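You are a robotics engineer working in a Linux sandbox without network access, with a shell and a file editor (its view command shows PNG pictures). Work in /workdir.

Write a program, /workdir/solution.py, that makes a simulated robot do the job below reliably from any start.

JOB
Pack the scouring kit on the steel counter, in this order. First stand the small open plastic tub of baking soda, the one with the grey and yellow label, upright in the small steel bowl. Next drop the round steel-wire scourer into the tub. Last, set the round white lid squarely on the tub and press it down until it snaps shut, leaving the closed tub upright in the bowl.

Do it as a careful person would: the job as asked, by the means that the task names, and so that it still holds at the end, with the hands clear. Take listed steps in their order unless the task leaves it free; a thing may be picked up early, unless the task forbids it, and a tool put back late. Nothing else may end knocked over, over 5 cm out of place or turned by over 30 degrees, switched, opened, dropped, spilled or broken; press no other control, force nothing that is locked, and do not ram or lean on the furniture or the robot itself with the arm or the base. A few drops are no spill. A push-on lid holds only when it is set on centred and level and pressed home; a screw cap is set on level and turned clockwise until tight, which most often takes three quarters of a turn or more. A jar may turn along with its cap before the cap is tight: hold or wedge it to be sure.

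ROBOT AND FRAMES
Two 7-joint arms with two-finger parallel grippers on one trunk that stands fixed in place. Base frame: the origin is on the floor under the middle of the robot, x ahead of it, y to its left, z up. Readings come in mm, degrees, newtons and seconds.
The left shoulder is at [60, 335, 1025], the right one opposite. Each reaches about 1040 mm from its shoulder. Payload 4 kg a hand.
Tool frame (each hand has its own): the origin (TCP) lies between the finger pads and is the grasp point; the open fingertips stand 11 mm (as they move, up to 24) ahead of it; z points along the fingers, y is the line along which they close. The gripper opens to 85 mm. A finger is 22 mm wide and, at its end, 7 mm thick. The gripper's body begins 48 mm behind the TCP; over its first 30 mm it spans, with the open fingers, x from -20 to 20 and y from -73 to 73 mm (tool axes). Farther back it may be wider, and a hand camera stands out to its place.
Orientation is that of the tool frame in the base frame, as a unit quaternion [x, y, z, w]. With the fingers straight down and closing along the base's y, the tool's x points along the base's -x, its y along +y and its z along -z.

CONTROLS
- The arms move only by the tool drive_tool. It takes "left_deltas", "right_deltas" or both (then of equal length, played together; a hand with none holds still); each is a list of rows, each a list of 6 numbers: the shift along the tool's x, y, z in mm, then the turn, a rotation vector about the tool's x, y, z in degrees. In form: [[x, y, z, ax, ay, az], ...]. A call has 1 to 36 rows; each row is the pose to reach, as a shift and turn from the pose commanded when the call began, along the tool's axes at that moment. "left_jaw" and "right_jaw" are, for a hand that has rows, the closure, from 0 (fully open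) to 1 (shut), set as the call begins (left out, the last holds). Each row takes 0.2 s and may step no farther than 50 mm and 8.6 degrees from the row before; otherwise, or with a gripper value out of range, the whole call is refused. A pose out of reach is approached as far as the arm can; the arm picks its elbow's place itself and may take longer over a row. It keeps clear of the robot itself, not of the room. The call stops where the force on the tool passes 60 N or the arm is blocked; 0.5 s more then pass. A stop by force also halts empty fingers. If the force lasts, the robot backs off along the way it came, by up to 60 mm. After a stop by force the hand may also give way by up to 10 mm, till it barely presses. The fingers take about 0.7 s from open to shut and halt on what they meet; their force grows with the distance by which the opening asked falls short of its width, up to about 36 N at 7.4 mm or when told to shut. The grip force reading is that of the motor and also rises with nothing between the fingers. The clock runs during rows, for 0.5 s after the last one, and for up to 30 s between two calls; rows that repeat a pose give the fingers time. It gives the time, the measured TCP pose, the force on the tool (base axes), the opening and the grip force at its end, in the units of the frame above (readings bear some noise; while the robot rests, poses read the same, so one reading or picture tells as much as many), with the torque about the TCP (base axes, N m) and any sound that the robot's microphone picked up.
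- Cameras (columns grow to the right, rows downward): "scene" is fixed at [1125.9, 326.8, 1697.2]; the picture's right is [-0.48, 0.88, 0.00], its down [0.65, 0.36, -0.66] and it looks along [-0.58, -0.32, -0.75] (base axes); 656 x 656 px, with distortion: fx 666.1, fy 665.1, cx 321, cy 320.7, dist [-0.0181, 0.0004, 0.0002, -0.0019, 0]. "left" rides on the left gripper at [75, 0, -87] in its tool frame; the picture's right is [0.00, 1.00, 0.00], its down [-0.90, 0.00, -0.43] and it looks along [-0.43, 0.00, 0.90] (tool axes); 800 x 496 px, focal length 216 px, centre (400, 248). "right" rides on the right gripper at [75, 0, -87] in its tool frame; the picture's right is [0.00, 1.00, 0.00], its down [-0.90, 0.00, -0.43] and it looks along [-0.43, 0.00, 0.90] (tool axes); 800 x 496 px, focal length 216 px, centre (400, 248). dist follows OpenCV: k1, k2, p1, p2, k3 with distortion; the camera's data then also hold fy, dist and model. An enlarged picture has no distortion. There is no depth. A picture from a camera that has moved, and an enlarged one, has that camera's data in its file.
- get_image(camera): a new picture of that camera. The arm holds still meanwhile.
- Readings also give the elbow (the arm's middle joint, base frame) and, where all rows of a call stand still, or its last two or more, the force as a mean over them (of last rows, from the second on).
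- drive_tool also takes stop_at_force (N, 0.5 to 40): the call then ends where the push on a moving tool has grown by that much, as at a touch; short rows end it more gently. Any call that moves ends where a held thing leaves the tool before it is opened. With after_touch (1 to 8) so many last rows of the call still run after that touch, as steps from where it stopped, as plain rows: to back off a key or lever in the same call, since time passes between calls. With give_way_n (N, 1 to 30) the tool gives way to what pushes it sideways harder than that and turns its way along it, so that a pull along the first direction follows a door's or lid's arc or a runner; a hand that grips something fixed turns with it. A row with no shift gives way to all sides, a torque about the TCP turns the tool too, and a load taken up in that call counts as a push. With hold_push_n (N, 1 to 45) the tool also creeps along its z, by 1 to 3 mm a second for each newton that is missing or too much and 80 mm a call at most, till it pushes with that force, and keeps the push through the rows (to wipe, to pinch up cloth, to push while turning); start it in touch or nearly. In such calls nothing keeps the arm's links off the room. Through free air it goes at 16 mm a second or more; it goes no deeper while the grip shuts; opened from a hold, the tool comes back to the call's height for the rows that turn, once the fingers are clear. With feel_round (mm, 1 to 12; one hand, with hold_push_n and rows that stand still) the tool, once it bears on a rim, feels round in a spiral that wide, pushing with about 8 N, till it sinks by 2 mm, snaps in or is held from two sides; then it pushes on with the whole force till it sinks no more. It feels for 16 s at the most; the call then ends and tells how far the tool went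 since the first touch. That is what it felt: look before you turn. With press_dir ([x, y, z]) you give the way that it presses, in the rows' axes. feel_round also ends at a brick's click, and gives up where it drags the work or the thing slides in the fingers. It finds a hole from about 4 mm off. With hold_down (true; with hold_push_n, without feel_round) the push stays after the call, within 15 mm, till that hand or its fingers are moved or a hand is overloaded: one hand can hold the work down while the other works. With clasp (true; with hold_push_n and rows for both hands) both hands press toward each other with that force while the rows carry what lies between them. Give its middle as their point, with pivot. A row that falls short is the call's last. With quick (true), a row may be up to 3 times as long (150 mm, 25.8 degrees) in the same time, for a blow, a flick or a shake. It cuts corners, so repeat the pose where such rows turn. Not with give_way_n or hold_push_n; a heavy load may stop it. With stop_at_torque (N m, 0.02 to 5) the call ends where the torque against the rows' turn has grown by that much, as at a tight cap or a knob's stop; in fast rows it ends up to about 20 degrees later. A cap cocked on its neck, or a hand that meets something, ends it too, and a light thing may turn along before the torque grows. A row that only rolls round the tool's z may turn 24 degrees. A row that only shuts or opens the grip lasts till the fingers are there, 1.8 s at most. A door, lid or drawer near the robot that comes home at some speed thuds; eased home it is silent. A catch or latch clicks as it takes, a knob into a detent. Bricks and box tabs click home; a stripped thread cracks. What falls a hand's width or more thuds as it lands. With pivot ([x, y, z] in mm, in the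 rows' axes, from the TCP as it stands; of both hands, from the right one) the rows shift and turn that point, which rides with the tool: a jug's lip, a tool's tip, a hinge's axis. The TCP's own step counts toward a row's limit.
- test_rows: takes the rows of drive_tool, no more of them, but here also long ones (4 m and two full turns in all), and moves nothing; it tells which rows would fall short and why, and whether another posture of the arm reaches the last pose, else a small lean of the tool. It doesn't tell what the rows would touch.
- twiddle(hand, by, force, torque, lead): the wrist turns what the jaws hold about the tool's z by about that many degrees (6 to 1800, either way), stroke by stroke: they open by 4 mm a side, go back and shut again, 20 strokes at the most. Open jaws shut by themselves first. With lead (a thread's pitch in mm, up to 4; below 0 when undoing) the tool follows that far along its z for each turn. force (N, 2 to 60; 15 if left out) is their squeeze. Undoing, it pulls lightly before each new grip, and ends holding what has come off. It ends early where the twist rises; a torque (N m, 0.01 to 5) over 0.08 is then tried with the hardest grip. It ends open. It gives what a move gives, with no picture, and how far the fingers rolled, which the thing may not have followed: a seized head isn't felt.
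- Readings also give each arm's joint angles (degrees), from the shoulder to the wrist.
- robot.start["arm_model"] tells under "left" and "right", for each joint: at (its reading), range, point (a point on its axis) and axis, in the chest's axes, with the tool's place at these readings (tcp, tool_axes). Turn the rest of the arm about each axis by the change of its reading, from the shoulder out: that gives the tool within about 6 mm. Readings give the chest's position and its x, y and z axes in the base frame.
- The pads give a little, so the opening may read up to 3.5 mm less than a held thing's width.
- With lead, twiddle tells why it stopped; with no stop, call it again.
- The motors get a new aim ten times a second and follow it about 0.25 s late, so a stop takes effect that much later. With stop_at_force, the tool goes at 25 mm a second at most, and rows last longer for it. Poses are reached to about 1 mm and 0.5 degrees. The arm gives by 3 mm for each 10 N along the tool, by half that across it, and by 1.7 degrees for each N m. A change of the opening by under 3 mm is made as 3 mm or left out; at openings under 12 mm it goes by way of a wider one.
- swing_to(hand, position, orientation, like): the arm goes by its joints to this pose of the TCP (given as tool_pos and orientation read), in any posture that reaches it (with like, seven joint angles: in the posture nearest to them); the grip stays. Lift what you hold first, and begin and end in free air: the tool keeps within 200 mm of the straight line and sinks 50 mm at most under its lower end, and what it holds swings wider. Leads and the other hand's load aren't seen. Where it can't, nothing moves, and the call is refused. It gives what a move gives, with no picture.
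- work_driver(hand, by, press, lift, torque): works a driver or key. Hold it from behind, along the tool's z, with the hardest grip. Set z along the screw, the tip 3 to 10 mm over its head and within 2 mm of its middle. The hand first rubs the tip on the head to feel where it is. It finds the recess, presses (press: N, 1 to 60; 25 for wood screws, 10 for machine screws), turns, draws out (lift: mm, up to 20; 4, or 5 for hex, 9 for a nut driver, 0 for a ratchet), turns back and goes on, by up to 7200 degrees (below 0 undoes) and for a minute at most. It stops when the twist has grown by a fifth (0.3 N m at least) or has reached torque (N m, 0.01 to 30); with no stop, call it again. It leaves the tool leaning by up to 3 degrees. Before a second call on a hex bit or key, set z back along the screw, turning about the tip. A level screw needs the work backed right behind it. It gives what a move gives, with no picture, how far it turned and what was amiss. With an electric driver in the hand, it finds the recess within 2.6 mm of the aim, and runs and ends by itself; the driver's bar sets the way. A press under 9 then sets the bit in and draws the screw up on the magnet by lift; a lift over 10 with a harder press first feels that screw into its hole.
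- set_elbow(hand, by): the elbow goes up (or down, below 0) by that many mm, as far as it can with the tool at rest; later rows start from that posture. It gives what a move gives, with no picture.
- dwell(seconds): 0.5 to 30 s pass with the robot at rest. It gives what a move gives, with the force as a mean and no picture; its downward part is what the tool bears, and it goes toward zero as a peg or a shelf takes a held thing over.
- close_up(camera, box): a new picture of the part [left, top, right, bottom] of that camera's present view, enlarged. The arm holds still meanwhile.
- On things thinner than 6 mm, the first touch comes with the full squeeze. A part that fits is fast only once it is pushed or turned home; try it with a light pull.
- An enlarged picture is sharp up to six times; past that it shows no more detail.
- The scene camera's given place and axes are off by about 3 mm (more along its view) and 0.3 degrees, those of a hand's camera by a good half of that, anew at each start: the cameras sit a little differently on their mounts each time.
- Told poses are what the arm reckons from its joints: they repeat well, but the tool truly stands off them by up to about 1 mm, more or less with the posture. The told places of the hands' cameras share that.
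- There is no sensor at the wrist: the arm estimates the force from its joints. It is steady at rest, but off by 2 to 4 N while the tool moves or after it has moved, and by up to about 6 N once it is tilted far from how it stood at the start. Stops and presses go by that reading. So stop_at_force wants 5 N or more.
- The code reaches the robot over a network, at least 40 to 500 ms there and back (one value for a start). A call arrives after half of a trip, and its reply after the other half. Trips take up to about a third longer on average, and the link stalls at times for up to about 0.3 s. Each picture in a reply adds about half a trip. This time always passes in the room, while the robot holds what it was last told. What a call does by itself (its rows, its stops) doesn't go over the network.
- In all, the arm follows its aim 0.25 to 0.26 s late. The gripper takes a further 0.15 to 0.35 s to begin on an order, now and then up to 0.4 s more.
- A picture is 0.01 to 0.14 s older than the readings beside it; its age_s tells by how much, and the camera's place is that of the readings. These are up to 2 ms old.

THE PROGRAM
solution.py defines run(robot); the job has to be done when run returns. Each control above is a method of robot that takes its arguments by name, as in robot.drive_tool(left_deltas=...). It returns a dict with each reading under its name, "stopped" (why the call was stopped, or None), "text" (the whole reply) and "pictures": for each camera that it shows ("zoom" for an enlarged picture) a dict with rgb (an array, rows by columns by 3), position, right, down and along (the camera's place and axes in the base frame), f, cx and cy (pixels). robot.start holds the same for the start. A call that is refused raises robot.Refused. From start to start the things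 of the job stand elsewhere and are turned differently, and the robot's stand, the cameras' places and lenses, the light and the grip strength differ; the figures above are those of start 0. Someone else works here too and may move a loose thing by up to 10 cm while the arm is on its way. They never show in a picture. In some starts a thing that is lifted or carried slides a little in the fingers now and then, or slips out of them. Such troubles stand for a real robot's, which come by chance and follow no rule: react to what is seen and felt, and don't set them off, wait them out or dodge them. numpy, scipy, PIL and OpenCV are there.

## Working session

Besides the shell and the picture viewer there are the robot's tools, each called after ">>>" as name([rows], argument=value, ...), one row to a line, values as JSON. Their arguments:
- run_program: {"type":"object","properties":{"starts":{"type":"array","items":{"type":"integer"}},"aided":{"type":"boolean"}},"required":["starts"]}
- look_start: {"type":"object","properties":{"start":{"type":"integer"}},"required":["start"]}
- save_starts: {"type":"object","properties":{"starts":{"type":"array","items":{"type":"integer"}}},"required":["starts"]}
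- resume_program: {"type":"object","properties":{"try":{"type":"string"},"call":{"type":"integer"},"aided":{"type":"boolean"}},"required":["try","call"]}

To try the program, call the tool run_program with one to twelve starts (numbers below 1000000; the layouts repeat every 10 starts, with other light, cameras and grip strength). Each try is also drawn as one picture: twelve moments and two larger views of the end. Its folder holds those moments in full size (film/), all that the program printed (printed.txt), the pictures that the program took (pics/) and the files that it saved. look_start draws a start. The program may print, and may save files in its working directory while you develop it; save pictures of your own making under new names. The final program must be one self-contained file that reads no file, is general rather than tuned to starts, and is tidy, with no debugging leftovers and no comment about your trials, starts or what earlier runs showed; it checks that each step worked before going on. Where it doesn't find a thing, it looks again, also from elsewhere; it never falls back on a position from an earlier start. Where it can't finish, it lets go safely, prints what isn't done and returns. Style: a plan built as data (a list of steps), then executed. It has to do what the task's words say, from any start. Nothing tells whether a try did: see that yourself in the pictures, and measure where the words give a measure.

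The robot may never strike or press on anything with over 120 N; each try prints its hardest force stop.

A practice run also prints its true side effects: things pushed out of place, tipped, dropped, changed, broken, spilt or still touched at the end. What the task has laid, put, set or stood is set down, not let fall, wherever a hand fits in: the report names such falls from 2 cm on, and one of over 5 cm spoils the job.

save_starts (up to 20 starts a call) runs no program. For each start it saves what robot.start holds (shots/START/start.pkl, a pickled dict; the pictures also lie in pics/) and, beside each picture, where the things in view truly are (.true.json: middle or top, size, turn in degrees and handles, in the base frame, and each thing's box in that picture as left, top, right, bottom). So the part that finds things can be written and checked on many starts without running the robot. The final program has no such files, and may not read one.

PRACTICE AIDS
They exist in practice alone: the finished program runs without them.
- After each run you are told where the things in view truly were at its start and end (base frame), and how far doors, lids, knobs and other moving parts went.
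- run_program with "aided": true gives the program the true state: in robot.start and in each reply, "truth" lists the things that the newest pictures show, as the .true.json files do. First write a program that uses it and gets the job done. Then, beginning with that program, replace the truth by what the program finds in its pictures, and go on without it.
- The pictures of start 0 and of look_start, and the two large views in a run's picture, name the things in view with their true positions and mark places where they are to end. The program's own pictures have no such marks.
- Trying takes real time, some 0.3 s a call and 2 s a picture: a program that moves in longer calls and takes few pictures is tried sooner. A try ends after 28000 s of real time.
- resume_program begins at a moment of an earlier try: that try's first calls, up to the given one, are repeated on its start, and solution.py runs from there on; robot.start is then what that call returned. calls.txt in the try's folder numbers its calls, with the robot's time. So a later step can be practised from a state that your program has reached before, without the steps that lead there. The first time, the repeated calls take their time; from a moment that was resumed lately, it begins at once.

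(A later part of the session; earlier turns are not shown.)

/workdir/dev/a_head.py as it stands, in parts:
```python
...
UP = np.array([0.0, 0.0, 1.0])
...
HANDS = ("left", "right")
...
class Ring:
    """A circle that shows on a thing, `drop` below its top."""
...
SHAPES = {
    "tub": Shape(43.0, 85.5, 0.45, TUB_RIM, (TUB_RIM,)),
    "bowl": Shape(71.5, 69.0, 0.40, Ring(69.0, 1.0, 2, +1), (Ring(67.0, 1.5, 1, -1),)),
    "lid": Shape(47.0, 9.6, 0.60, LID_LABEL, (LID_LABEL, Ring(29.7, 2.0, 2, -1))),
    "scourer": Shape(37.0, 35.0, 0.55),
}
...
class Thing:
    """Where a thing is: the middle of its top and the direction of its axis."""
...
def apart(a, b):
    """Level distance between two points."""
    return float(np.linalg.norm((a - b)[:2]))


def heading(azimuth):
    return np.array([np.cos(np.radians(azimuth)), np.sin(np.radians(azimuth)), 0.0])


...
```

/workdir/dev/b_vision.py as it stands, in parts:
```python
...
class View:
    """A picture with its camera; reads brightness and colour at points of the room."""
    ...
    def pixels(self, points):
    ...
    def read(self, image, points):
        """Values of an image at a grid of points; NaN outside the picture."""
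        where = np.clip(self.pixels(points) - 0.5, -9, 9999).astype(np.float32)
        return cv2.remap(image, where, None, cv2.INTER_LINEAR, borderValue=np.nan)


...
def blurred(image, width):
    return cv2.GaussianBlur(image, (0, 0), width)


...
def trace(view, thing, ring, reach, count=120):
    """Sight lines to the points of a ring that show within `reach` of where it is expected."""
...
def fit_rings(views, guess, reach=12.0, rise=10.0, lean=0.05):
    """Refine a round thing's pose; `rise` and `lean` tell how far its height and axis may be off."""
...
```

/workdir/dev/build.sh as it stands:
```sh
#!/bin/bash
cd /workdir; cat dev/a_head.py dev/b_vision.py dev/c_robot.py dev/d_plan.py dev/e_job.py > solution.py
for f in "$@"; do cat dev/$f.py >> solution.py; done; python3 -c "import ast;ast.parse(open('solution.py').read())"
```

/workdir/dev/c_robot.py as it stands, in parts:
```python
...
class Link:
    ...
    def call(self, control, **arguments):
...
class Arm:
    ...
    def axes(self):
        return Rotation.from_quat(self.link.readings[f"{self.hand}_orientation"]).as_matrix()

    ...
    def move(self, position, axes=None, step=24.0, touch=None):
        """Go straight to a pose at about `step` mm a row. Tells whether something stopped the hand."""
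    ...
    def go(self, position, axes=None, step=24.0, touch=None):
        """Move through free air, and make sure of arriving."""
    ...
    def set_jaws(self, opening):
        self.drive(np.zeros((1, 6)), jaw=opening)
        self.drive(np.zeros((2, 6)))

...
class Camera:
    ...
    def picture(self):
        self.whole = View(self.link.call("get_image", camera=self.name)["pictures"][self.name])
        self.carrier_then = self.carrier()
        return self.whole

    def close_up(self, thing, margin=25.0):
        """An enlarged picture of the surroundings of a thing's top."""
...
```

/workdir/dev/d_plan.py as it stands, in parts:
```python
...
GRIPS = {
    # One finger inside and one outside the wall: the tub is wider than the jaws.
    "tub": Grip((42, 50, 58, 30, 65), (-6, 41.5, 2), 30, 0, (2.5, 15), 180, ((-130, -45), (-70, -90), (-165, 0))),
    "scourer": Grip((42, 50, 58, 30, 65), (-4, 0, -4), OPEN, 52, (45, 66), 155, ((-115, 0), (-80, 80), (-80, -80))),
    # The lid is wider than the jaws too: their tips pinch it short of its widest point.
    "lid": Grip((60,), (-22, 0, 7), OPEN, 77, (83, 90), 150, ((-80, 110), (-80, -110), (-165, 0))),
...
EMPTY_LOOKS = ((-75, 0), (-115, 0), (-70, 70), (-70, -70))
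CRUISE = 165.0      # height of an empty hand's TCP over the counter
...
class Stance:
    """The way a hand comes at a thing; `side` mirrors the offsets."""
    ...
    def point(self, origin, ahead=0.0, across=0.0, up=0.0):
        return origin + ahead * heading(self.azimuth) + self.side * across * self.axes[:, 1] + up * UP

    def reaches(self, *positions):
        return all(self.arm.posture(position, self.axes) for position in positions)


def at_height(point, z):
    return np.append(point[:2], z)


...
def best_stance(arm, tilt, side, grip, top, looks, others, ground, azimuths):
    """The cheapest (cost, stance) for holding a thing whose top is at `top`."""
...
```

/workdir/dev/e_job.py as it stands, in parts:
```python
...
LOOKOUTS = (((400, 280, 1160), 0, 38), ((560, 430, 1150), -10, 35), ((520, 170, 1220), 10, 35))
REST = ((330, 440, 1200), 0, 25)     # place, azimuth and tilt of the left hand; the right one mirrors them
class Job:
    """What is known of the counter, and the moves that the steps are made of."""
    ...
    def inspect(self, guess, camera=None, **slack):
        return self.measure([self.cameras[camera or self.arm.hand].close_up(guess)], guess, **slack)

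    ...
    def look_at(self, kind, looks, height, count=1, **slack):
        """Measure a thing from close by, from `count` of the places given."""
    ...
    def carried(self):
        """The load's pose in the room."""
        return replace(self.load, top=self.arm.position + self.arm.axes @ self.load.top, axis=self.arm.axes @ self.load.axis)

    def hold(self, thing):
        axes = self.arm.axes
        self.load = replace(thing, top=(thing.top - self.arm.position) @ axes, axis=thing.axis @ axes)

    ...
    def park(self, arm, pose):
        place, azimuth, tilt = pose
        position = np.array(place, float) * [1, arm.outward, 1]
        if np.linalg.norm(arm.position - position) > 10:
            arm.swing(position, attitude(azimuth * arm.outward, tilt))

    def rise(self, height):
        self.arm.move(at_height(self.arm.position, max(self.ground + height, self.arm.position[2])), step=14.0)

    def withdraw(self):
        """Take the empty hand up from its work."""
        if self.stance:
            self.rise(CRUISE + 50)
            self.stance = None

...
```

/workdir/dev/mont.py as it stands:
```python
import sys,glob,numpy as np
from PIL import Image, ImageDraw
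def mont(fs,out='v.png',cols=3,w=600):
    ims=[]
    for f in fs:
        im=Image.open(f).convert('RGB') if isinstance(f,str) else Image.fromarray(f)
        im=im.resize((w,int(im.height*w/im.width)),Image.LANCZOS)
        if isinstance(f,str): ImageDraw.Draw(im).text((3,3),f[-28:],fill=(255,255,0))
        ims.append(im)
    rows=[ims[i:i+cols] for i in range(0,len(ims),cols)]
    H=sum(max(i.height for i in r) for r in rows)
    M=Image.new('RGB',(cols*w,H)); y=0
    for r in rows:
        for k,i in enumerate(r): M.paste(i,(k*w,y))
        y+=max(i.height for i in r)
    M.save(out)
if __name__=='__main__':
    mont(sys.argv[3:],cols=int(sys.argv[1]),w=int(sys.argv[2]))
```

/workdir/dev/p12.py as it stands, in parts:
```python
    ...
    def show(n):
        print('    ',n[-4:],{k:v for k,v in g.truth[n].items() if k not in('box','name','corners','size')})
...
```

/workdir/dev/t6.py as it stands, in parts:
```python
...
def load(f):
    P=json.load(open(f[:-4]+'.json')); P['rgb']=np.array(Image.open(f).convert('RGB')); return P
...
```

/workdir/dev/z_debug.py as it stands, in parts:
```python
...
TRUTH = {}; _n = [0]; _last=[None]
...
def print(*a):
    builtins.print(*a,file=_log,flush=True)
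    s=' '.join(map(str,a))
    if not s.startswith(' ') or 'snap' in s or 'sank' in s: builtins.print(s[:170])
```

View /workdir/v.png

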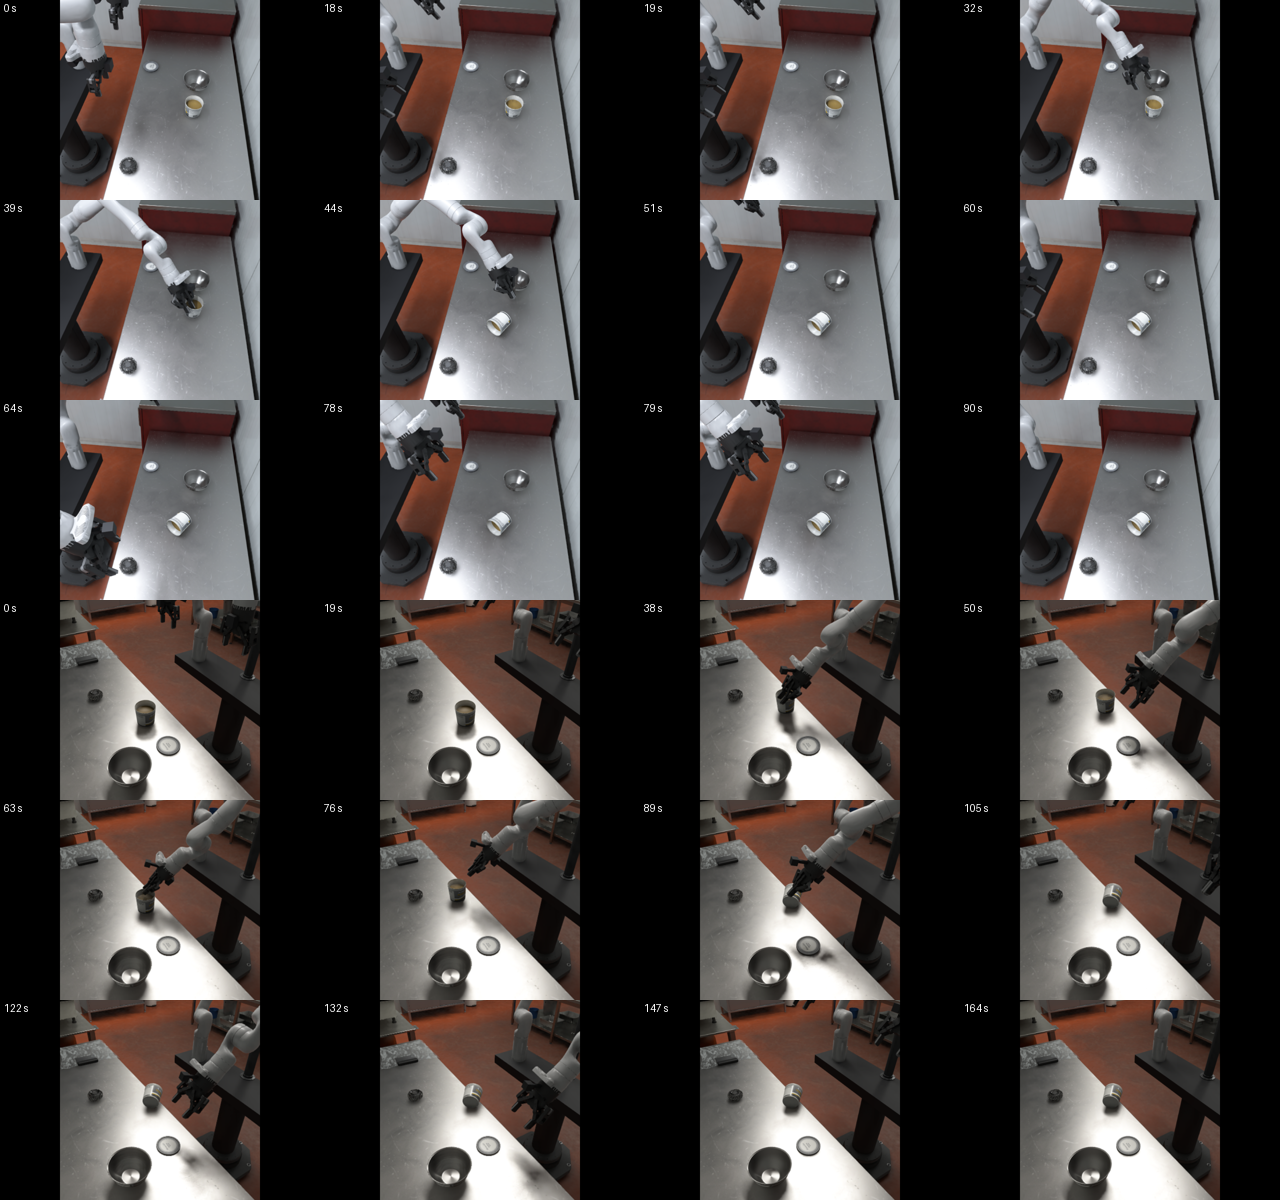

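```bash
cd /workdir; for i in 1 3; do echo "== $i"; cut -c1-130 runs/019_start$i/log.txt | grep -v "sup 0.[0-3]" | sed 's/lean \[[^]]*\]//; s/the force on the tool changed by as much/FORCE/' | sed -n '5,46p'; done; python3 dev/mont.py 3 500 runs/019_start2/pics/008_zoom.png runs/018_start0/pics/008_zoom.png runs/019_start4/film/09_132s.png
```

```text
== 1
 [10] stance ('tub', 'bowl') right 33.75 42 1 ground 804.7 joints [  7. -22.  -6. 114.   7.  51. -16.]
   [14] see tub x1 sup 0.93 at [800.5 -23.3 847.5]  err [-1.5 -0.3  0.5] true tilt 0 
   [18] stop [819.3, -60.8, 913.9] F [-3.1, -3.1, 4.6] w 30.4 0.2 FORCE 
Trying again to stand the tub in the bowl: the right hand was stopped: stopped in row 7 (right hand): the force on the tool change
 [19] stance ('tub', 'bowl') right 33.75 42 1 ground 804.7 joints [  6.  50. -20.  62.   2.  30.  19.]
Trying again to stand the tub in the bowl: the tub is not where it was.
   [34] see tub x1 sup 1.00 at [827.4 -82.3 847.7]  err [-1.6  0.7  0.7] true tilt 0 
 [34] stance ('tub', 'bowl') right 11.25 42 1 ground 804.7 joints [ 17.  37. -12.  85.   3.  17.   7.]
   [38] see tub x1 sup 0.95 at [827.5 -81.9 846.8]  err [-1.5  1.1 -0.2] true tilt 0 
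   [43] see tub x1 sup 0.77 at [827.  -83.  847.8]  err [-2.   0.   0.8] true tilt 0 
   [47] see tub x1 sup 0.70 at [828.1 -86.3 937.3]  err [-0.9 -0.3  0.3] true tilt 4 
     load [  0.1 -39.    6.7] w 6.6 gf 22.0
   [49] see bowl x1 sup 0.90 at [531.9 157.3 840.1]  err [-2.1 -0.7  1.1] true tilt 0 
   [51] see bowl x1 sup 0.94 at [531.9 158.  840. ]  err [-2.1  0.   1. ] true tilt 0 
   [51] see bowl x2 sup 0.91 at [532.1 157.7 839.6]  err [-1.9 -0.3  0.6] true tilt 0 
   [52] see tub x1 sup 0.68 at [398.9 207.9 938.1]  err [-0.1 -1.1  1.1] true tilt 4 
     load [  0.4 -39.    5.8] w 6.6 gf 21.6
 [52] stance ('bowl',) right 45.0 42 1 ground 804.7 joints [ 73.  25.  19. 104.   8.  11. -21.]
   [55] see tub x1 sup 0.73 at [532.2 157.8 868.1]  err [-0.8 -1.2  1.1] true tilt 2 
     load [  1.  -38.5   6. ] w 6.6 gf 21.8
   [57] stop [556.8, 126.9, 898.2] F [-1.1, -2.5, 2.6] w 6.6 21.8 FORCE 
   [65] see tub x1 sup 0.99 at [530.5 158.6 853.9]  err [-2.5 -0.4  0.9] true tilt 1 
   [66] see bowl x1 sup 1.00 at [530.3 158.5 839.7]  err [-2.7 -0.5  0.7] true tilt 0 
Done: stand the tub in the bowl.
 [66] stance ('scourer', 'tub') right 11.25 42 1 ground 804.7 joints [ 48.  17.   2. 115.   4.   6.  -5.]
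   [70] see scourer x1 sup 0.99 at [ 647.5 -310.5  822.2]  err [-1.5  0.5  0.2] true tilt 0 
   [73] see scourer x1 sup 0.93 at [ 647.  -311.   822.2]  err [-2.   0.   0.2] true tilt 0 
   [74] stop [643.6, -311.8, 819.7] F [-3.7, -2.9, 4.5] w 85.0 0.0 FORCE 
   [79] see scourer x1 sup 0.80 at [ 649.1 -310.5  944.3]  err [-1.9 -0.5  3.3] true tilt None 959.0
     load [7.  0.4 1.6] w 53.8 gf 4.0
   [81] see tub x1 sup 1.00 at [530.5 158.4 854.2]  err [-2.5 -0.6  1.2] true tilt 1 
   [82] see scourer x1 sup 0.74 at [454.2  81.7 946.2]  err [-0.8  0.7  3.2] true tilt None 961.0
     load [ 8.  -0.3  2.5] w 53.8 gf 3.5
 [82] stance ('tub',) right 45.0 42 1 ground 804.2 joints [ 48.  20.   2. 118.  -3.   0.   2.]
   [96] see tub x1 sup 0.96 at [530.6 158.3 854.1]  err [-2.4 -0.7  1.1] true tilt 1 
   [97] see scourer x1 sup 0.51 at [522.7 154.3 873.3]  err [-11.3  -5.7  21.3] true tilt None 888.0
Trying again to drop the scourer into the tub: the scourer is not where it was.
   [102] see scourer x1 sup 0.55 at [546.  171.5 821.7]  err [ 12.   11.5 -30.3] true tilt None 888.0
 [102] stance ('scourer', 'tub') right 33.75 42 1 ground 804.2 joints [ 49.  22.   3. 108.  -3.   8.   1.]
   [106] see scourer x1 sup 0.68 at [543.5 164.5 821.7]  err [  9.5   4.5 -30.3] true tilt None 888.0
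   [108] stop [539.6, 162.4, 866.7] F [-3.4, -1.8, 4.3] w 85.0 0.2 FORCE 
Trying again to drop the scourer into the tub: the right hand was stopped: stopped in row 5 (right hand): the force on the tool ch
== 3
 [10] stance ('tub', 'bowl') right 11.25 42 1 ground 806.9 joints [  6. -22.  -6. 114.   7.  51. -15.]
   [14] see tub x1 sup 1.00 at [ 651.7 -219.7  849. ]  err [-2.3 -0.7  2. ] true tilt 0 
Trying again to stand the tub in the bowl: the tub is not where it was.
   [24] see tub x1 sup 1.00 at [ 746.2 -190.7  849.1]  err [-1.8 -0.7  2.1] true tilt 0 
 [24] stance ('tub', 'bowl') right 11.25 42 1 ground 806.9 joints [ -9.  24. -17. 110.  17.   6.  -9.]
   [28] see tub x1 sup 0.96 at [ 746.1 -190.2  848.9]  err [-1.9 -0.2  1.9] true tilt 0 
   [33] see tub x1 sup 0.80 at [ 746.2 -191.1  849.9]  err [-1.8 -1.1  2.9] true tilt 0 
   [37] see tub x1 sup 0.80 at [ 745.8 -193.   938.7]  err [-2.2 -0.   0.7] true tilt 3 
     load [  1.2 -39.4   7.6] w 6.7 gf 35.7
   [39] see bowl x1 sup 1.00 at [806.7  88.2 841.1]  err [-3.3 -1.8  2.1] true tilt 0 
   [41] see bowl x1 sup 1.00 at [806.8  89.6 841.4]  err [-3.2 -0.4  2.4] true tilt 0 
   [41] see bowl x2 sup 0.74 at [807.3  88.8 840.3]  err [-2.7 -1.2  1.3] true tilt 0 
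   [42] see tub x1 sup 0.74 at [683.9 169.1 940.8]  err [-3.1 -0.9  0.8] true tilt 3 
     load [  0.8 -39.6   7.4] w 6.4 gf 36.2
 [42] stance ('bowl',) right 30.0 42 1 ground 806.9 joints [ 35.  44.  -5.  67.  19.  28. -21.]
   [45] see tub x1 sup 0.77 at [807.9  90.2 869.3]  err [-3.1 -0.8  1.3] true tilt 3 
     load [  1.  -39.5   7.2] w 6.4 gf 35.9
   [47] stop [822.7, 50.9, 899.4] F [-0.6, 0.3, -1.9] w 6.4 35.9 FORCE 
   [55] see tub x1 sup 0.98 at [807.5  87.7 855.8]  err [-2.5 -1.3  2.8] true tilt 3 
   [56] see bowl x1 sup 1.00 at [807.9  87.5 841.3]  err [-3.1 -2.5  2.3] true tilt 0 
Done: stand the tub in the bowl.
 [58] stance ('scourer', 'tub') left -33.75 42 1 ground 806.9 joints [ -9. -20.  16.  99.  -5.  78.  26.]
   [62] see scourer x1 sup 0.99 at [669.  -91.5 824.4]  err [-1.  -1.5  2.4] true tilt 0 
   [65] see scourer x1 sup 0.94 at [669.  -91.5 824.4]  err [-1.  -1.5  2.4] true tilt 0 
   [66] stop [666.0, -90.0, 819.2] F [-0.6, -1.7, 3.2] w 85.1 0.5 FORCE 
   [71] see scourer x1 sup 0.80 at [670.4 -96.4 944.5]  err [-2.6 -3.4  3.5] true tilt None 958.0
     load [8.2 3.5 2.6] w 53.6 gf 4.3
   [73] see tub x1 sup 1.00 at [808.8  88.6 855.8]  err [-1.2 -0.4  2.8] true tilt 3 
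   [74] see scourer x1 sup 0.78 at [703.6 110.8 944.7]  err [-0.4 -4.2  2.7] true tilt None 959.0
     load [9.  3.7 3.3] w 53.6 gf 4.5
 [74] stance ('tub',) left -15.0 42 1 ground 803.7 joints [ 19.  31.  -1.  97.  24.  10. -26.]
   [82] see scourer x1 sup 0.45 at [818.4  86.5 871.7]  err [ 7.4 -2.5  7.7] true tilt None 900.0
   [88] see tub x1 sup 0.97 at [808.7  88.  855.9]  err [-1.3 -1.   2.9] true tilt 3 
   [89] see scourer x1 sup 0.54 at [806.   87.6 875.1]  err [-5.  -1.4 22.1] true tilt None 889.0
Trying again to drop the scourer into the tub: the scourer is not where it was.
   [100] see scourer x1 sup 0.66 at [820.   86.  821.2]  err [  9.   -3.  -31.8] true tilt None 889.0
 [100] stance ('scourer', 'tub') left -11.25 42 1 ground 803.7 joints [ 14.  34.  -8.  86.  23.  19. -24.]
   [104] see scourer x1 sup 0.72 at [821.   86.5 821.2]  err [ 10.   -2.5 -31.8] true tilt None 889.0
Trying again to drop the scourer into the tub: the left hand fell short of its aim.
 [107] stance ('scourer', 'tub') left -11.25 42 1 ground 803.7 joints [ 16.  46.  -8.  66.  24.  30. -25.]
   [112] stop [708.6, 108.7, 970.3] F [-1.0, -0.7, 1.8] w 84.8 0.1 None thud
Trying again to drop the scourer into the tub: the scourer is not where it was.
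```

View /workdir/v.png

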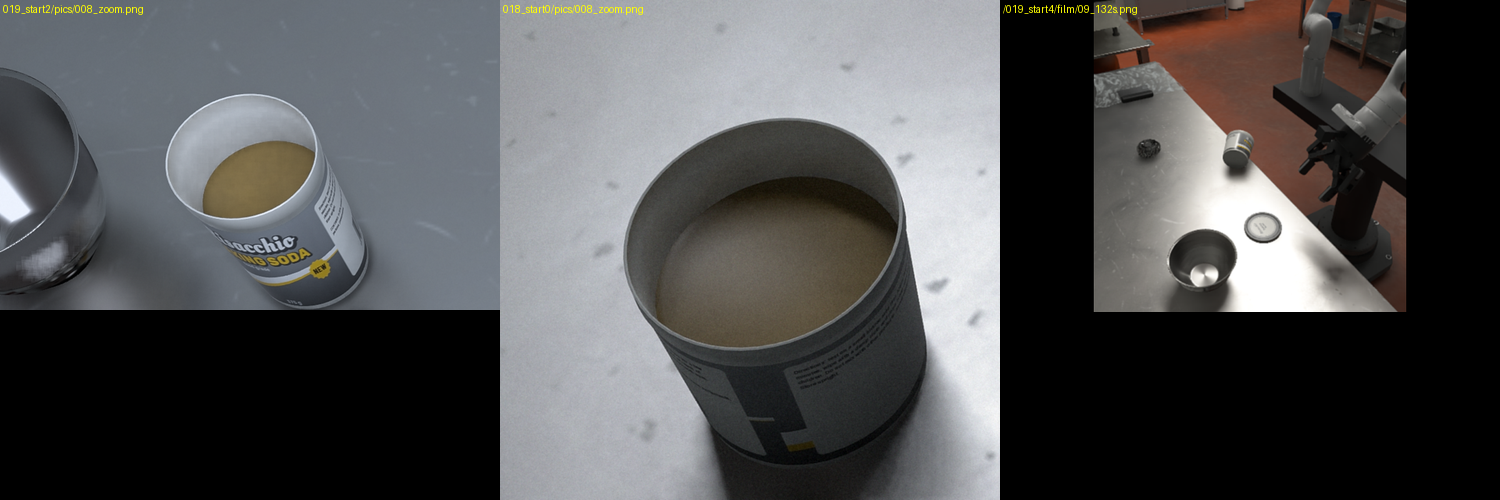

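```bash
cd /workdir
cat > dev/q1.py <<'EOF'
def run(robot):
    job=Job(robot); job.ground=804.
    for arm in job.arms: job.park(arm,LOOKOUTS[0])
    for c in job.cameras.values(): c.picture()
    job.things['tub']=Thing('tub',np.array([*TRUTH['tub']['centre'][:2],889.5]))
    arm=job.arms[1]
    for k,az in enumerate((0,4,8,12,16,20,24)):
        job.stance=st=Stance(arm,az,50)
        tub=job.look_at('tub',EMPTY_LOOKS,CRUISE)
        corner=st.axes@[11,0,11]
        at=lambda ahead: st.point(tub.top,ahead,0,-20)-corner
        arm.go(at(-25)+50*UP,st.axes); arm.move(at(-25),step=8,touch=8)
        t0=job.inspect(tub)
        if not t0 or apart(t0.top,tub.top)>5:
            job.rise(CRUISE); job.cameras['scene'].picture(); job.things['tub']=Thing('tub',np.array([*TRUTH['tub']['centre'][:2],889.5])); continue
        arm.move(at(8),st.axes,step=2)
        t=job.inspect(tub,lean=4.0); rel=t.top-(arm.position+corner)
        print('az',az,'yaw',TRUTH['tub'].get('yaw'),'seat ahead',round(rel@heading(az),1),'across',round(rel@st.axes[:,1],1),'lean',round(t.lean,1),'w',arm.width,'F',job.link.readings['right_contact_force'],TRUTH['tub']['centre'])
        job.things['tub']=t
        if k<6: arm.move(at(-20),step=4); job.rise(CRUISE)
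    arm.set_jaws(74); print('grip',arm.width,job.link.readings['right_grip_force']); job.hold(t)
    job.rise(120); t=job.inspect(job.carried(),lean=6.0); print('lifted',arm.width,t and (t.lean,t.top-(arm.position+corner)),TRUTH['tub'])
EOF
dev/build.sh z_debug q1
```

```text
(no output)
```

>>> run_program(starts=[0], aided=true)

```text
start 0: the program ran to its end; ended at 122 s after 70 calls; force stops 0; side effects: tub is still touched; picture: runs/020_start0/film.png
truly, at the start (base frame, mm): baking soda tub middle [787.0, -154.0, 847.0], turned -60.0 degrees; small steel bowl middle [851.0, 103.0, 839.0], turned -41.0 degrees; steel scourer middle [667.0, -2.0, 822.0], turned 145.0 degrees; lid middle [675.0, 300.0, 809.0], turned -90.0 degrees
truly, at the end (base frame, mm): baking soda tub middle [790.0, -156.0, 890.0], turned -64.0 degrees; small steel bowl middle [851.0, 103.0, 839.0], turned -41.0 degrees; steel scourer middle [667.0, -2.0, 822.0], turned 145.0 degrees; bench scraper middle [733.0, -530.0, 816.0], turned 177.0 degrees; lid middle [675.0, 300.0, 809.0], turned -90.0 degrees
az 0 yaw -62.0 seat ahead -8.2 across 0.6 lean 2.3 w 85.1 F [0.0, -2.4, 0.8] [788.0, -155.0, 847.0]
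az 4 yaw -62.0 seat ahead -7.2 across -0.5 lean 2.3 w 85.1 F [-0.1, -1.4, 1.0] [788.0, -155.0, 847.0]
az 8 yaw -61.0 seat ahead -7.9 across -0.1 lean 2.5 w 85.1 F [1.1, -1.5, 1.2] [788.0, -156.0, 847.0]
az 12 yaw -61.0 seat ahead -8.1 across -0.4 lean 2.2 w 85.1 F [-2.0, -2.0, 1.7] [788.0, -156.0, 847.0]
az 16 yaw -62.0 seat ahead -7.5 across -0.5 lean 2.3 w 85.1 F [-0.9, -1.8, 1.4] [788.0, -156.0, 847.0]
az 20 yaw -64.0 seat ahead -6.1 across 0.1 lean 1.9 w 85.1 F [-0.8, -2.0, 1.8] [790.0, -156.0, 847.0]
az 24 yaw -65.0 seat ahead -6.0 across 0.3 lean 1.8 w 85.1 F [0.1, -2.1, 1.9] [791.0, -157.0, 847.0]
grip 83.5 31.6
lifted 85.1 (2.457535457678197, array([-5.2, -3.2,  8.2])) {'name': 'baking soda tub', 'centre': [790.0, -156.0, 890.0], 'size': [86.0, 86.0, 85.0], 'yaw': -64.0, 'tilt':
```

```bash
cd /workdir; cut -c1-200 runs/020_start0/log.txt | tail -12; python3 dev/mont.py 3 500 $(ls runs/020_start0/pics/*zoom.png | tail -2) runs/020_start0/film/11*
```

```text
az 16 yaw -62.0 seat ahead -7.5 across -0.5 lean 2.3 w 85.1 F [-0.9, -1.8, 1.4] [788.0, -156.0, 847.0]
   [52] see tub x1 sup 0.82 at [ 788.3 -157.5  847.8] lean [-2.2 -0.4] err [ 0.3 -1.5  0.8] true tilt 0 
   [55] see tub x1 sup 0.73 at [ 788.4 -156.6  845.8] lean [-2.2 -0.4] err [ 0.4 -0.6 -1.2] true tilt 0 
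   [57] see tub x1 sup 0.97 at [ 790.3 -156.5  846.5] lean [-1.8 -0.5] err [ 0.3 -0.5 -0.5] true tilt 0 
az 20 yaw -64.0 seat ahead -6.1 across 0.1 lean 1.9 w 85.1 F [-0.8, -2.0, 1.8] [790.0, -156.0, 847.0]
   [61] see tub x1 sup 0.72 at [ 790.  -157.7  846.8] lean [-1.8 -0.4] err [ 1.  -0.7 -0.2] true tilt 0 
   [64] see tub x1 sup 0.65 at [ 789.1 -157.1  846.2] lean [-1.7 -0.4] err [ 0.1 -0.1 -0.8] true tilt 0 
   [66] see tub x1 sup 0.97 at [ 791.4 -157.3  846.6] lean [-1.7 -0.7] err [ 0.4 -0.3 -0.4] true tilt 0 
az 24 yaw -65.0 seat ahead -6.0 across 0.3 lean 1.8 w 85.1 F [0.1, -2.1, 1.9] [791.0, -157.0, 847.0]
grip 83.5 31.6
   [70] see tub x1 sup 0.93 at [ 791.2 -156.2  890.6] lean [-0.9 -2.3] err [ 1.2 -0.2  0.6] true tilt 2 
lifted 85.1 (2.457535457678197, array([-5.2, -3.2,  8.2])) {'name': 'baking soda tub', 'centre': [790.0, -156.0, 890.0], 'size': [86.0, 86.0, 85.0], 'yaw': -64.0, 'tilt': 2, 'foot_top_z': [846.0, 934.
```

View /workdir/v.png

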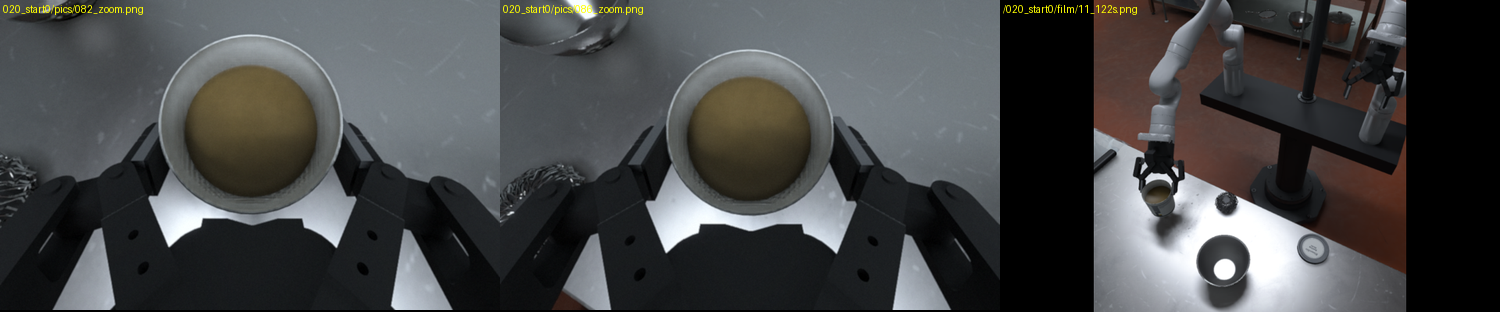

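```bash
cd /workdir
cat > dev/q2.py <<'EOF'
import pickle
def run(robot):
    job=Job(robot); job.ground=804.; out={}
    for arm in job.arms: job.park(arm,LOOKOUTS[0])
    for c in job.cameras.values(): c.picture()
    raw=[]; call=job.link.call
    def keep(control,**a):
        r=call(control,**a)
        if control=='close_up': raw.append(dict(pic=r['pictures']['zoom'],hand=a['camera'],pos=job.arm.position,axes=job.arm.axes,w=job.arm.width,tag=tag,truth={k:dict(v) for k,v in TRUTH.items()}))
        return r
    job.link.call=keep
    for arm,kind in zip(job.arms,('lid','tub')):
        if kind not in TRUTH: kind='tub'
        for kind in (('lid','tub') if arm.hand=='left' and 'lid' in TRUTH else ('tub','bowl')):
            th=job.things[kind]=Thing(kind,np.array([*TRUTH[kind]['centre'][:2],804+SHAPES[kind].height]))
            st=None
            for tilt in (50,42,58):
                st=st or best_stance(arm,tilt,1,GRIPS['scourer'],th.top+30*UP,EMPTY_LOOKS,[],804.,np.arange(-90.,90,7.5))[1]
            if not st: continue
            job.stance=st
            for look,h in (((-75,0),165),((-40,0),150),((-130,60),200)):
                p=at_height(st.point(th.top,*look),804+h)
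                if not st.reaches(p): continue
                arm.move(p,st.axes); tag=kind; job.cameras[arm.hand].close_up(th)
            tag='pads'; job.link.call('close_up',camera=arm.hand,box=[280,245,520,394])
        job.withdraw(); job.park(arm,REST)
    pickle.dump(raw,open('cal.pkl','wb'))
EOF
dev/build.sh z_debug q2
```

```text
(no output)
```

>>> run_program(starts=[1,2,3,4,5,7,8,9], aided=true)

```text
start 1: the program ran to its end; ended at 70 s after 35 calls; force stops 0; side effects: none; picture: runs/021_start1/film.png
truly, at the start (base frame, mm): baking soda tub middle [802.0, -23.0, 847.0], turned -35.0 degrees; small steel bowl middle [534.0, 158.0, 839.0], turned -38.0 degrees; steel scourer middle [649.0, -311.0, 822.0], turned 45.0 degrees; lid middle [600.0, 334.0, 809.0], turned -90.0 degrees
truly, at the end (base frame, mm): baking soda tub middle [802.0, -23.0, 847.0], turned -35.0 degrees; small steel bowl middle [534.0, 158.0, 839.0], turned -38.0 degrees; steel scourer middle [649.0, -311.0, 822.0], turned 45.0 degrees

start 2: the program ran to its end; ended at 60 s after 35 calls; force stops 0; side effects: none; picture: runs/021_start2/film.png
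truly, at the start (base frame, mm): baking soda tub middle [797.0, -9.0, 847.0], turned -98.0 degrees; small steel bowl middle [808.0, 171.0, 839.0], turned 39.0 degrees; steel scourer middle [540.0, -329.0, 822.0], turned 13.0 degrees; lid middle [539.0, 300.0, 809.0], turned -90.0 degrees
truly, at the end (base frame, mm): baking soda tub middle [797.0, -9.0, 847.0], turned -98.0 degrees; small steel bowl middle [808.0, 171.0, 839.0], turned 39.0 degrees; steel scourer middle [540.0, -329.0, 822.0], turned 13.0 degrees

start 3: the program ran to its end; ended at 59 s after 35 calls; force stops 0; side effects: none; picture: runs/021_start3/film.png
truly, at the start (base frame, mm): baking soda tub middle [654.0, -219.0, 847.0], turned -14.0 degrees; small steel bowl middle [810.0, 90.0, 839.0], turned -25.0 degrees; steel scourer middle [670.0, -90.0, 822.0], turned 31.0 degrees; lid middle [513.0, 200.0, 809.0], turned -90.0 degrees
truly, at the end (base frame, mm): baking soda tub middle [654.0, -219.0, 847.0], turned -14.0 degrees; small steel bowl middle [810.0, 90.0, 839.0], turned -25.0 degrees; steel scourer middle [670.0, -90.0, 822.0], turned 31.0 degrees

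start 4: the program ran to its end; ended at 56 s after 30 calls; force stops 0; side effects: none; picture: runs/021_start4/film.png
truly, at the start (base frame, mm): baking soda tub middle [693.0, 85.0, 847.0], turned -143.0 degrees; small steel bowl middle [865.0, 295.0, 839.0], turned -118.0 degrees; steel scourer middle [824.0, -186.0, 822.0], turned -128.0 degrees; lid middle [685.0, 250.0, 809.0], turned -90.0 degrees
truly, at the end (base frame, mm): baking soda tub middle [693.0, 85.0, 847.0], turned -143.0 degrees; small steel bowl middle [865.0, 295.0, 839.0], turned -118.0 degrees; steel scourer middle [824.0, -186.0, 822.0], turned -128.0 degrees

start 5: the program ran to its end; ended at 63 s after 37 calls; force stops 0; side effects: none; picture: runs/021_start5/film.png
truly, at the start (base frame, mm): baking soda tub middle [620.0, 0.0, 847.0], turned -171.0 degrees; small steel bowl middle [763.0, -36.0, 839.0], turned -91.0 degrees; steel scourer middle [762.0, -475.0, 822.0], turned 82.0 degrees; lid middle [668.0, 200.0, 809.0], turned -90.0 degrees
truly, at the end (base frame, mm): baking soda tub middle [620.0, 0.0, 847.0], turned -171.0 degrees; small steel bowl middle [763.0, -36.0, 839.0], turned -91.0 degrees; steel scourer middle [762.0, -475.0, 822.0], turned 82.0 degrees

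start 7: the program ran to its end; ended at 77 s after 37 calls; force stops 0; side effects: none; picture: runs/021_start7/film.png
truly, at the start (base frame, mm): baking soda tub middle [827.0, -165.0, 847.0], turned 49.0 degrees; small steel bowl middle [798.0, 170.0, 839.0], turned -80.0 degrees; steel scourer middle [741.0, -327.0, 822.0], turned -34.0 degrees
truly, at the end (base frame, mm): baking soda tub middle [827.0, -165.0, 847.0], turned 49.0 degrees; small steel bowl middle [798.0, 170.0, 839.0], turned -80.0 degrees; steel scourer middle [741.0, -327.0, 822.0], turned -34.0 degrees

start 8: the program ran to its end; ended at 78 s after 35 calls; force stops 0; side effects: none; picture: runs/021_start8/film.png
truly, at the start (base frame, mm): baking soda tub middle [712.0, -172.0, 847.0], turned 130.0 degrees; small steel bowl middle [762.0, 263.0, 839.0], turned -17.0 degrees; steel scourer middle [421.0, -304.0, 822.0], turned 135.0 degrees; lid middle [518.0, 250.0, 809.0], turned -90.0 degrees
truly, at the end (base frame, mm): baking soda tub middle [712.0, -172.0, 847.0], turned 130.0 degrees; small steel bowl middle [762.0, 263.0, 839.0], turned -17.0 degrees; steel scourer middle [421.0, -304.0, 822.0], turned 135.0 degrees

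start 9: the program ran to its end; ended at 54 s after 28 calls; force stops 0; side effects: none; picture: runs/021_start9/film.png
truly, at the start (base frame, mm): baking soda tub middle [731.0, -91.0, 847.0], turned -61.0 degrees; small steel bowl middle [928.0, 161.0, 839.0], turned 102.0 degrees; steel scourer middle [853.0, -106.0, 822.0], turned -32.0 degrees
truly, at the end (base frame, mm): baking soda tub middle [731.0, -91.0, 847.0], turned -61.0 degrees; small steel bowl middle [928.0, 161.0, 839.0], turned 102.0 degrees; steel scourer middle [853.0, -106.0, 822.0], turned -32.0 degrees
```

```bash
cd /workdir; cat > dev/t7.py <<'EOF'
import pickle,glob
exec(open('dev/a_head.py').read()+open('dev/b_vision.py').read())
ims=[]
for d in sorted(glob.glob('runs/021_*'))[:6]:
    for r in pickle.load(open(d+'/cal.pkl','rb')):
        if r['tag']=='pads' and len(ims)<6 and (r['hand']=='left')==(len(ims)%2==0):
            V=View(r['pic']); im=np.clip((r['pic']['rgb']/255.)**0.6*255,0,255).astype(np.uint8).copy()
            for s in (1,-1):
                for pts,col in (([[11,42.5,-26],[11,42.5,11],[-11,42.5,11],[-11,42.5,-26]],(255,0,0)),([[11,42.5,11],[11,49.5,11],[11,49.5,-26]],(0,255,0))):
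                    q=V.pixels(r['pos']+(np.array(pts)*[1,s,1])@r['axes'].T)
                    cv2.polylines(im,[(q*16-8).astype(np.int32)],False,col,1,cv2.LINE_AA,4)
            ims.append(np.hstack([im[60:,:200],im[60:,-200:]])); break
cv2.imwrite('v.png',np.vstack([np.hstack(ims[:3]),np.hstack(ims[3:6])])[...,::-1])
EOF
python3 dev/t7.py
```

```text
(no output)
```

View /workdir/v.png

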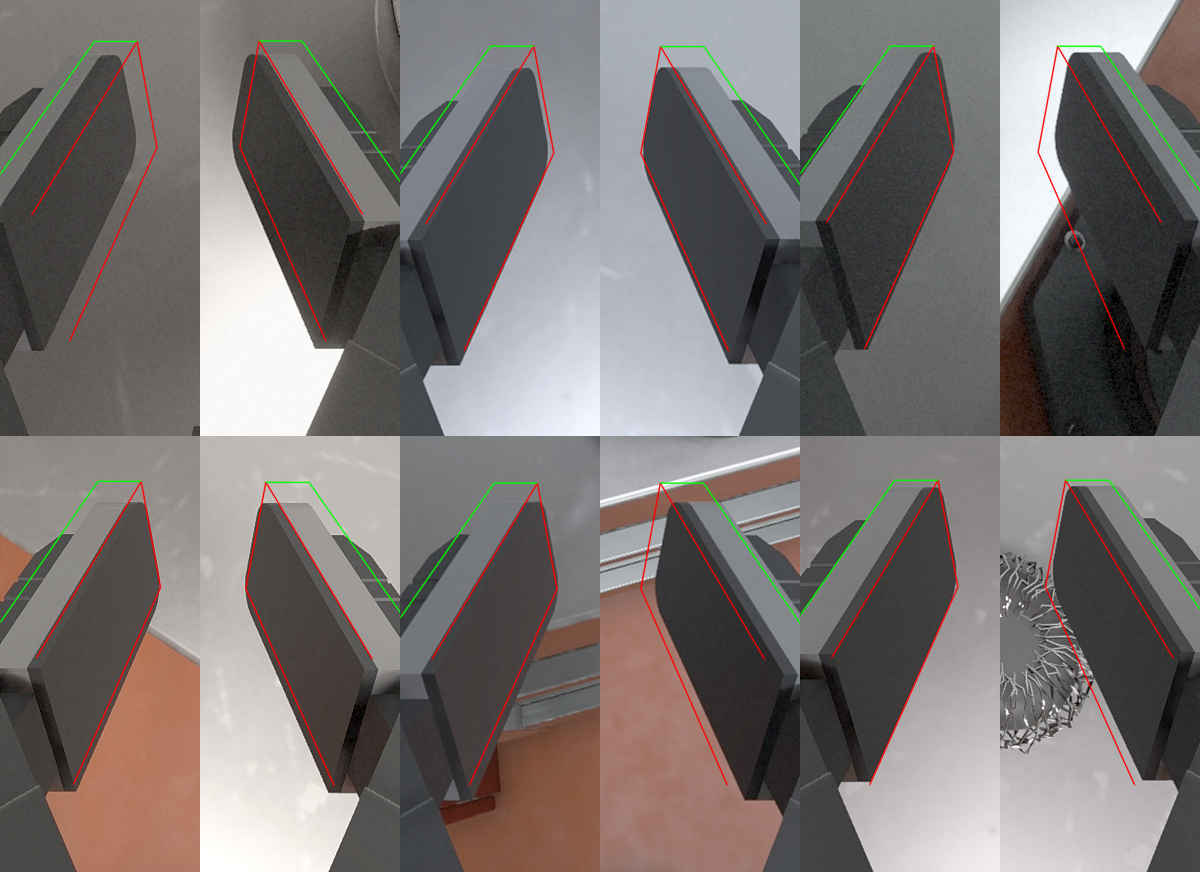

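```bash
cd /workdir; cat >> dev/b_vision.py <<'EOF'


def pad_edges():
    """Points (tool frame) on the edges of the open finger pads, and on which side each is brighter."""
    runs = (((-11.0, 42.5, -20.0), (-11.0, 42.5, 5.0), -1),     # lower edge
            ((-6.0, 42.5, 11.0), (7.0, 42.5, 11.0), -1),        # tip
            ((11.0, 44.0, -20.0), (11.0, 44.0, 5.0), +1))       # where the rubber meets the metal
    points = np.concatenate([np.linspace(start, end, 12) for start, end, _ in runs])
    signs = np.repeat([sign for *_, sign in runs], 12)
    return np.concatenate([points, points * [1, -1, 1]]), np.concatenate([signs, -signs])


def mount_error(view, position, axes):
    """How far (tool frame) a hand camera sits from its told place, or None if the pads don't show."""
    points, signs = pad_edges()
    best = np.zeros(3)
    for reach, steps, width in ((9.0, 19, 4.0), (1.5, 13, 2.0), (0.4, 9, 1.5)):
        slope = np.gradient(blurred(view.bright, width), axis=1) * width
        trials = best + np.array(list(product(np.linspace(-reach, reach, steps), repeat=3)))
        rise = signs * np.nan_to_num(view.read(slope, position + (points - trials[:, None]) @ axes.T))
        score = (rise / (abs(rise) + 0.08)).mean(axis=1)
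        best = trials[score.argmax()]
    return (best, score.max())
EOF
cat > dev/t8.py <<'EOF'
import pickle,glob,time
exec(open('dev/a_head.py').read()+open('dev/b_vision.py').read())
np.set_printoptions(precision=2,suppress=True,linewidth=170)
rows=[]
for d in sorted(glob.glob('runs/021_*')):
    raw=pickle.load(open(d+'/cal.pkl','rb'))
    for h in HANDS:
        es=[mount_error(View(r['pic']),r['pos'],r['axes']) for r in raw if r['tag']=='pads' and r['hand']==h]
        if not es: continue
        t=es[0][0]; print(d[-1],h,*[f'{e} {s:.2f}' for e,s in es])
        for r in raw:
            if r['hand']==h and r['tag']!='pads':
                k=r['tag']; V=View(r['pic']); V.eye=V.eye+r['axes']@t
                top=np.array([*r['truth'][k]['centre'][:2],804+SHAPES[k].height]); f=fit_rings([V],Thing(k,top),rise=30)
                if f.support>.6: rows.append((k,r['axes'],top-V.eye,f.top-top,t))
A=[];b=[];K=['tub','bowl','lid']
for k,R,v,e,t in rows:
    a=np.zeros((3,9)); a[:,:3]=R; a[:,3+K.index(k)]=v/100; a[2,6+K.index(k)]=1; A.append(a); b.append(e)
A=np.vstack(A); b=np.concatenate(b); x=np.linalg.lstsq(A,b,rcond=None)[0]
print(len(rows),'t0',x[:3],'scale %',x[3:6],'dz',x[6:]); res=(b-A@x).reshape(-1,3)
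print('raw rms',np.sqrt(np.mean([(e-R@t)**2 for k,R,v,e,t in rows],axis=0)),'pad rms',np.sqrt((b.reshape(-1,3)**2).mean(0)),'fit rms',np.sqrt((res**2).mean(0)),'max',abs(res).max(0))
for k in K: print(k,np.sqrt((res[[r[0]==k for r in rows]]**2).mean(0)))
EOF
time python3 dev/t8.py
```

```text
1 left [-0.85  2.35  1.65] 0.77 [0.1 2.5 0.5] 0.80
1 right [ 0.35 -0.15  0.65] 0.80 [0.6  0.4  0.65] 0.76
2 left [-4.   -0.75 -0.1 ] 0.77 [-3.65 -1.   -0.4 ] 0.79
2 right [1.   0.25 1.  ] 0.80 [0.65 0.6  1.1 ] 0.77
3 left [-2.15 -1.5   1.55] 0.69 [-2.5  -1.25  1.35] 0.74
3 right [-0.6   0.1   3.05] 0.82 [-0.85  0.35  3.35] 0.80
4 left [-1.85  0.65 -0.25] 0.78 [-2.    0.6  -0.25] 0.76
4 right [ 2.    0.15 -0.75] 0.81
5 left [-0.1  -1.25  1.95] 0.73 [ 0.4  -1.35  1.5 ] 0.76
5 right [-1.35  1.75 -3.1 ] 0.77 [-1.1   1.6  -3.25] 0.78
7 left [-0.65  1.35  0.  ] 0.78 [-0.9   0.85  0.65] 0.80
7 right [-1.25 -0.5   0.15] 0.80 [-1.6  -0.6   0.25] 0.80
8 left [ 3.35 -1.1  -4.1 ] 0.80 [ 3.1 -0.9 -3.9] 0.80
8 right [-1.75 -0.35 -0.5 ] 0.78 [-2.15 -0.1  -0.65] 0.77
9 left [0.25 0.75 2.1 ] 0.79 [0.   0.15 2.1 ] 0.80
9 right [0.35 0.   3.35] 0.78
85 t0 [-3.95  0.38  2.95] scale % [-0.28 -0.95  0.75] dz [4.66 3.48 5.62]
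raw rms [1.79 1.43 2.28] pad rms [0.95 0.84 1.13] fit rms [0.63 0.57 0.91] max [1.61 1.42 2.65]
tub [0.61 0.64 0.94]
bowl [0.68 0.54 1.04]
lid [0.64 0.39 0.56]
real	0m7.887s
user	0m12.750s
sys	0m0.740s
```

```bash
cd /workdir; cat > dev/t9.py <<'EOF'
import pickle,glob,time
exec(open('dev/a_head.py').read()+open('dev/b_vision.py').read())
np.set_printoptions(precision=2,suppress=True,linewidth=170)
for d in sorted(glob.glob('runs/021_*'))[:2]:
    raw=pickle.load(open(d+'/cal.pkl','rb'))
    for r in raw:
        if r['tag']=='pads':
            V=View(r['pic']); print(r['hand'],(V.eye-r['pos'])@r['axes'],(V.axes@r['axes']).ravel()*100,r['w'],r['pic']['cx'],r['pic']['cy'],r['pic']['f'],r['pic']['age_s'])
print(r['pic']['position'],repr(r['pic']['right'][0]))
# powder ring: radius/depth
for d in sorted(glob.glob('runs/021_*')):
    raw=pickle.load(open(d+'/cal.pkl','rb')); o=[]
    for r in raw:
        if r['tag']!='tub': continue
        V=View(r['pic']); top=np.array([*r['truth']['tub']['centre'][:2],889.5]); f=fit_rings([V],Thing('tub',top),rise=30)
        B=V.bright; V.bright=V.tan; best=None
        for drop in (28,32,36):
            s=trace(V,f,Ring(41,drop,1,1),4.0); 
            if best is None or len(s)>len(best): best=s
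        def res(p):
            c=f.top-p[1]*UP; h=V.eye+best*((c-V.eye)[2]/best[:,2])[:,None]; return np.linalg.norm(h-c,axis=1)-p[0]
        q=least_squares(res,[41,32],loss='cauchy',f_scale=.2); o.append(f'{q.x} {np.sum(abs(res(q.x))<.4)}')
    print(d[-1],*o[:6])
EOF
python3 dev/t9.py
```

```text
left [ 74.72   0.47 -88.15] [ -0.13 100.     0.07 -90.27  -0.09 -43.02 -43.02  -0.12  90.28] 85.0 400.0 10.0 717.9 0.095
left [ 73.84   0.26 -86.96] [ -0.08 100.     0.06 -90.25  -0.06 -43.08 -43.08  -0.1   90.25] 85.0 400.0 10.0 717.9 0.082
right [ 75.35   0.54 -87.02] [ -0.2  100.     0.04 -90.27  -0.17 -43.03 -43.02  -0.12  90.27] 85.0 400.0 10.0 717.9 0.079
right [ 75.14   0.   -87.08] [ -0.17 100.     0.04 -90.25  -0.14 -43.06 -43.06  -0.1   90.26] 85.0 400.0 10.0 717.9 0.082
left [ 76.11   1.2  -86.77] [ -0.16  99.99   0.17 -90.39  -0.07 -42.78 -42.77  -0.22  90.38] 85.1 400.0 10.0 717.9 0.038
left [ 75.89   1.29 -86.39] [ -0.1  100.     0.16 -90.3   -0.02 -42.97 -42.98  -0.19  90.3 ] 85.1 400.0 10.0 717.9 0.041
right [ 74.75   0.34 -86.97] [  0.09 100.    -0.04 -90.33   0.08 -42.89 -42.9    0.07  90.34] 85.1 400.0 10.0 717.9 0.037
right [ 75.16   0.12 -87.07] [  0.13 100.01   0.11 -90.29   0.17 -42.98 -42.98  -0.05  90.3 ] 85.1 400.0 10.0 717.9 0.042
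[ 727.3   32.3 1118. ] np.float64(0.6104)
1 [39.21 28.39] 78 [39.07 28.02] 96 [39.43 28.64] 67 [39.42 28.78] 79 [39.16 28.01] 110 [42.34 33.47] 30
2 [39.13 28.18] 80 [39.11 28.14] 104 [39.97 29.4 ] 65 [38.98 27.76] 72 [39.08 27.45] 118 [39.14 28.15] 72
3 [39.22 28.58] 71 [39.24 28.49] 73 [39.17 28.4 ] 72 [39.6  29.34] 84 [39.4  29.03] 119 [39.36 28.76] 67
4 [39.51 29.44] 79 [39.21 28.75] 96 [39.53 29.25] 64 [39.48 28.98] 80 [39.18 28.09] 109 [39.5  28.99] 65
5 [39.26 28.73] 73 [39.08 28.17] 107 [39.32 28.72] 67 [39.38 28.86] 80 [39.05 27.71] 101 [39.3  28.65] 72
7 [38.33 26.72] 63 [39.24 28.48] 107 [39.34 28.48] 74 [39.44 28.82] 78 [39.44 28.96] 104 [39.39 28.69] 66
8 [39.43 28.94] 75 [39.37 28.84] 72 [39.44 28.96] 74 [39.24 28.51] 79 [39.37 28.92] 103 [39.18 28.38] 64
9 [38.8  27.36] 67 [39.33 28.11] 118 [39.96 29.35] 68 [39.24 28.8 ] 80 [38.86 27.63] 118 [42.37 33.05] 41
```

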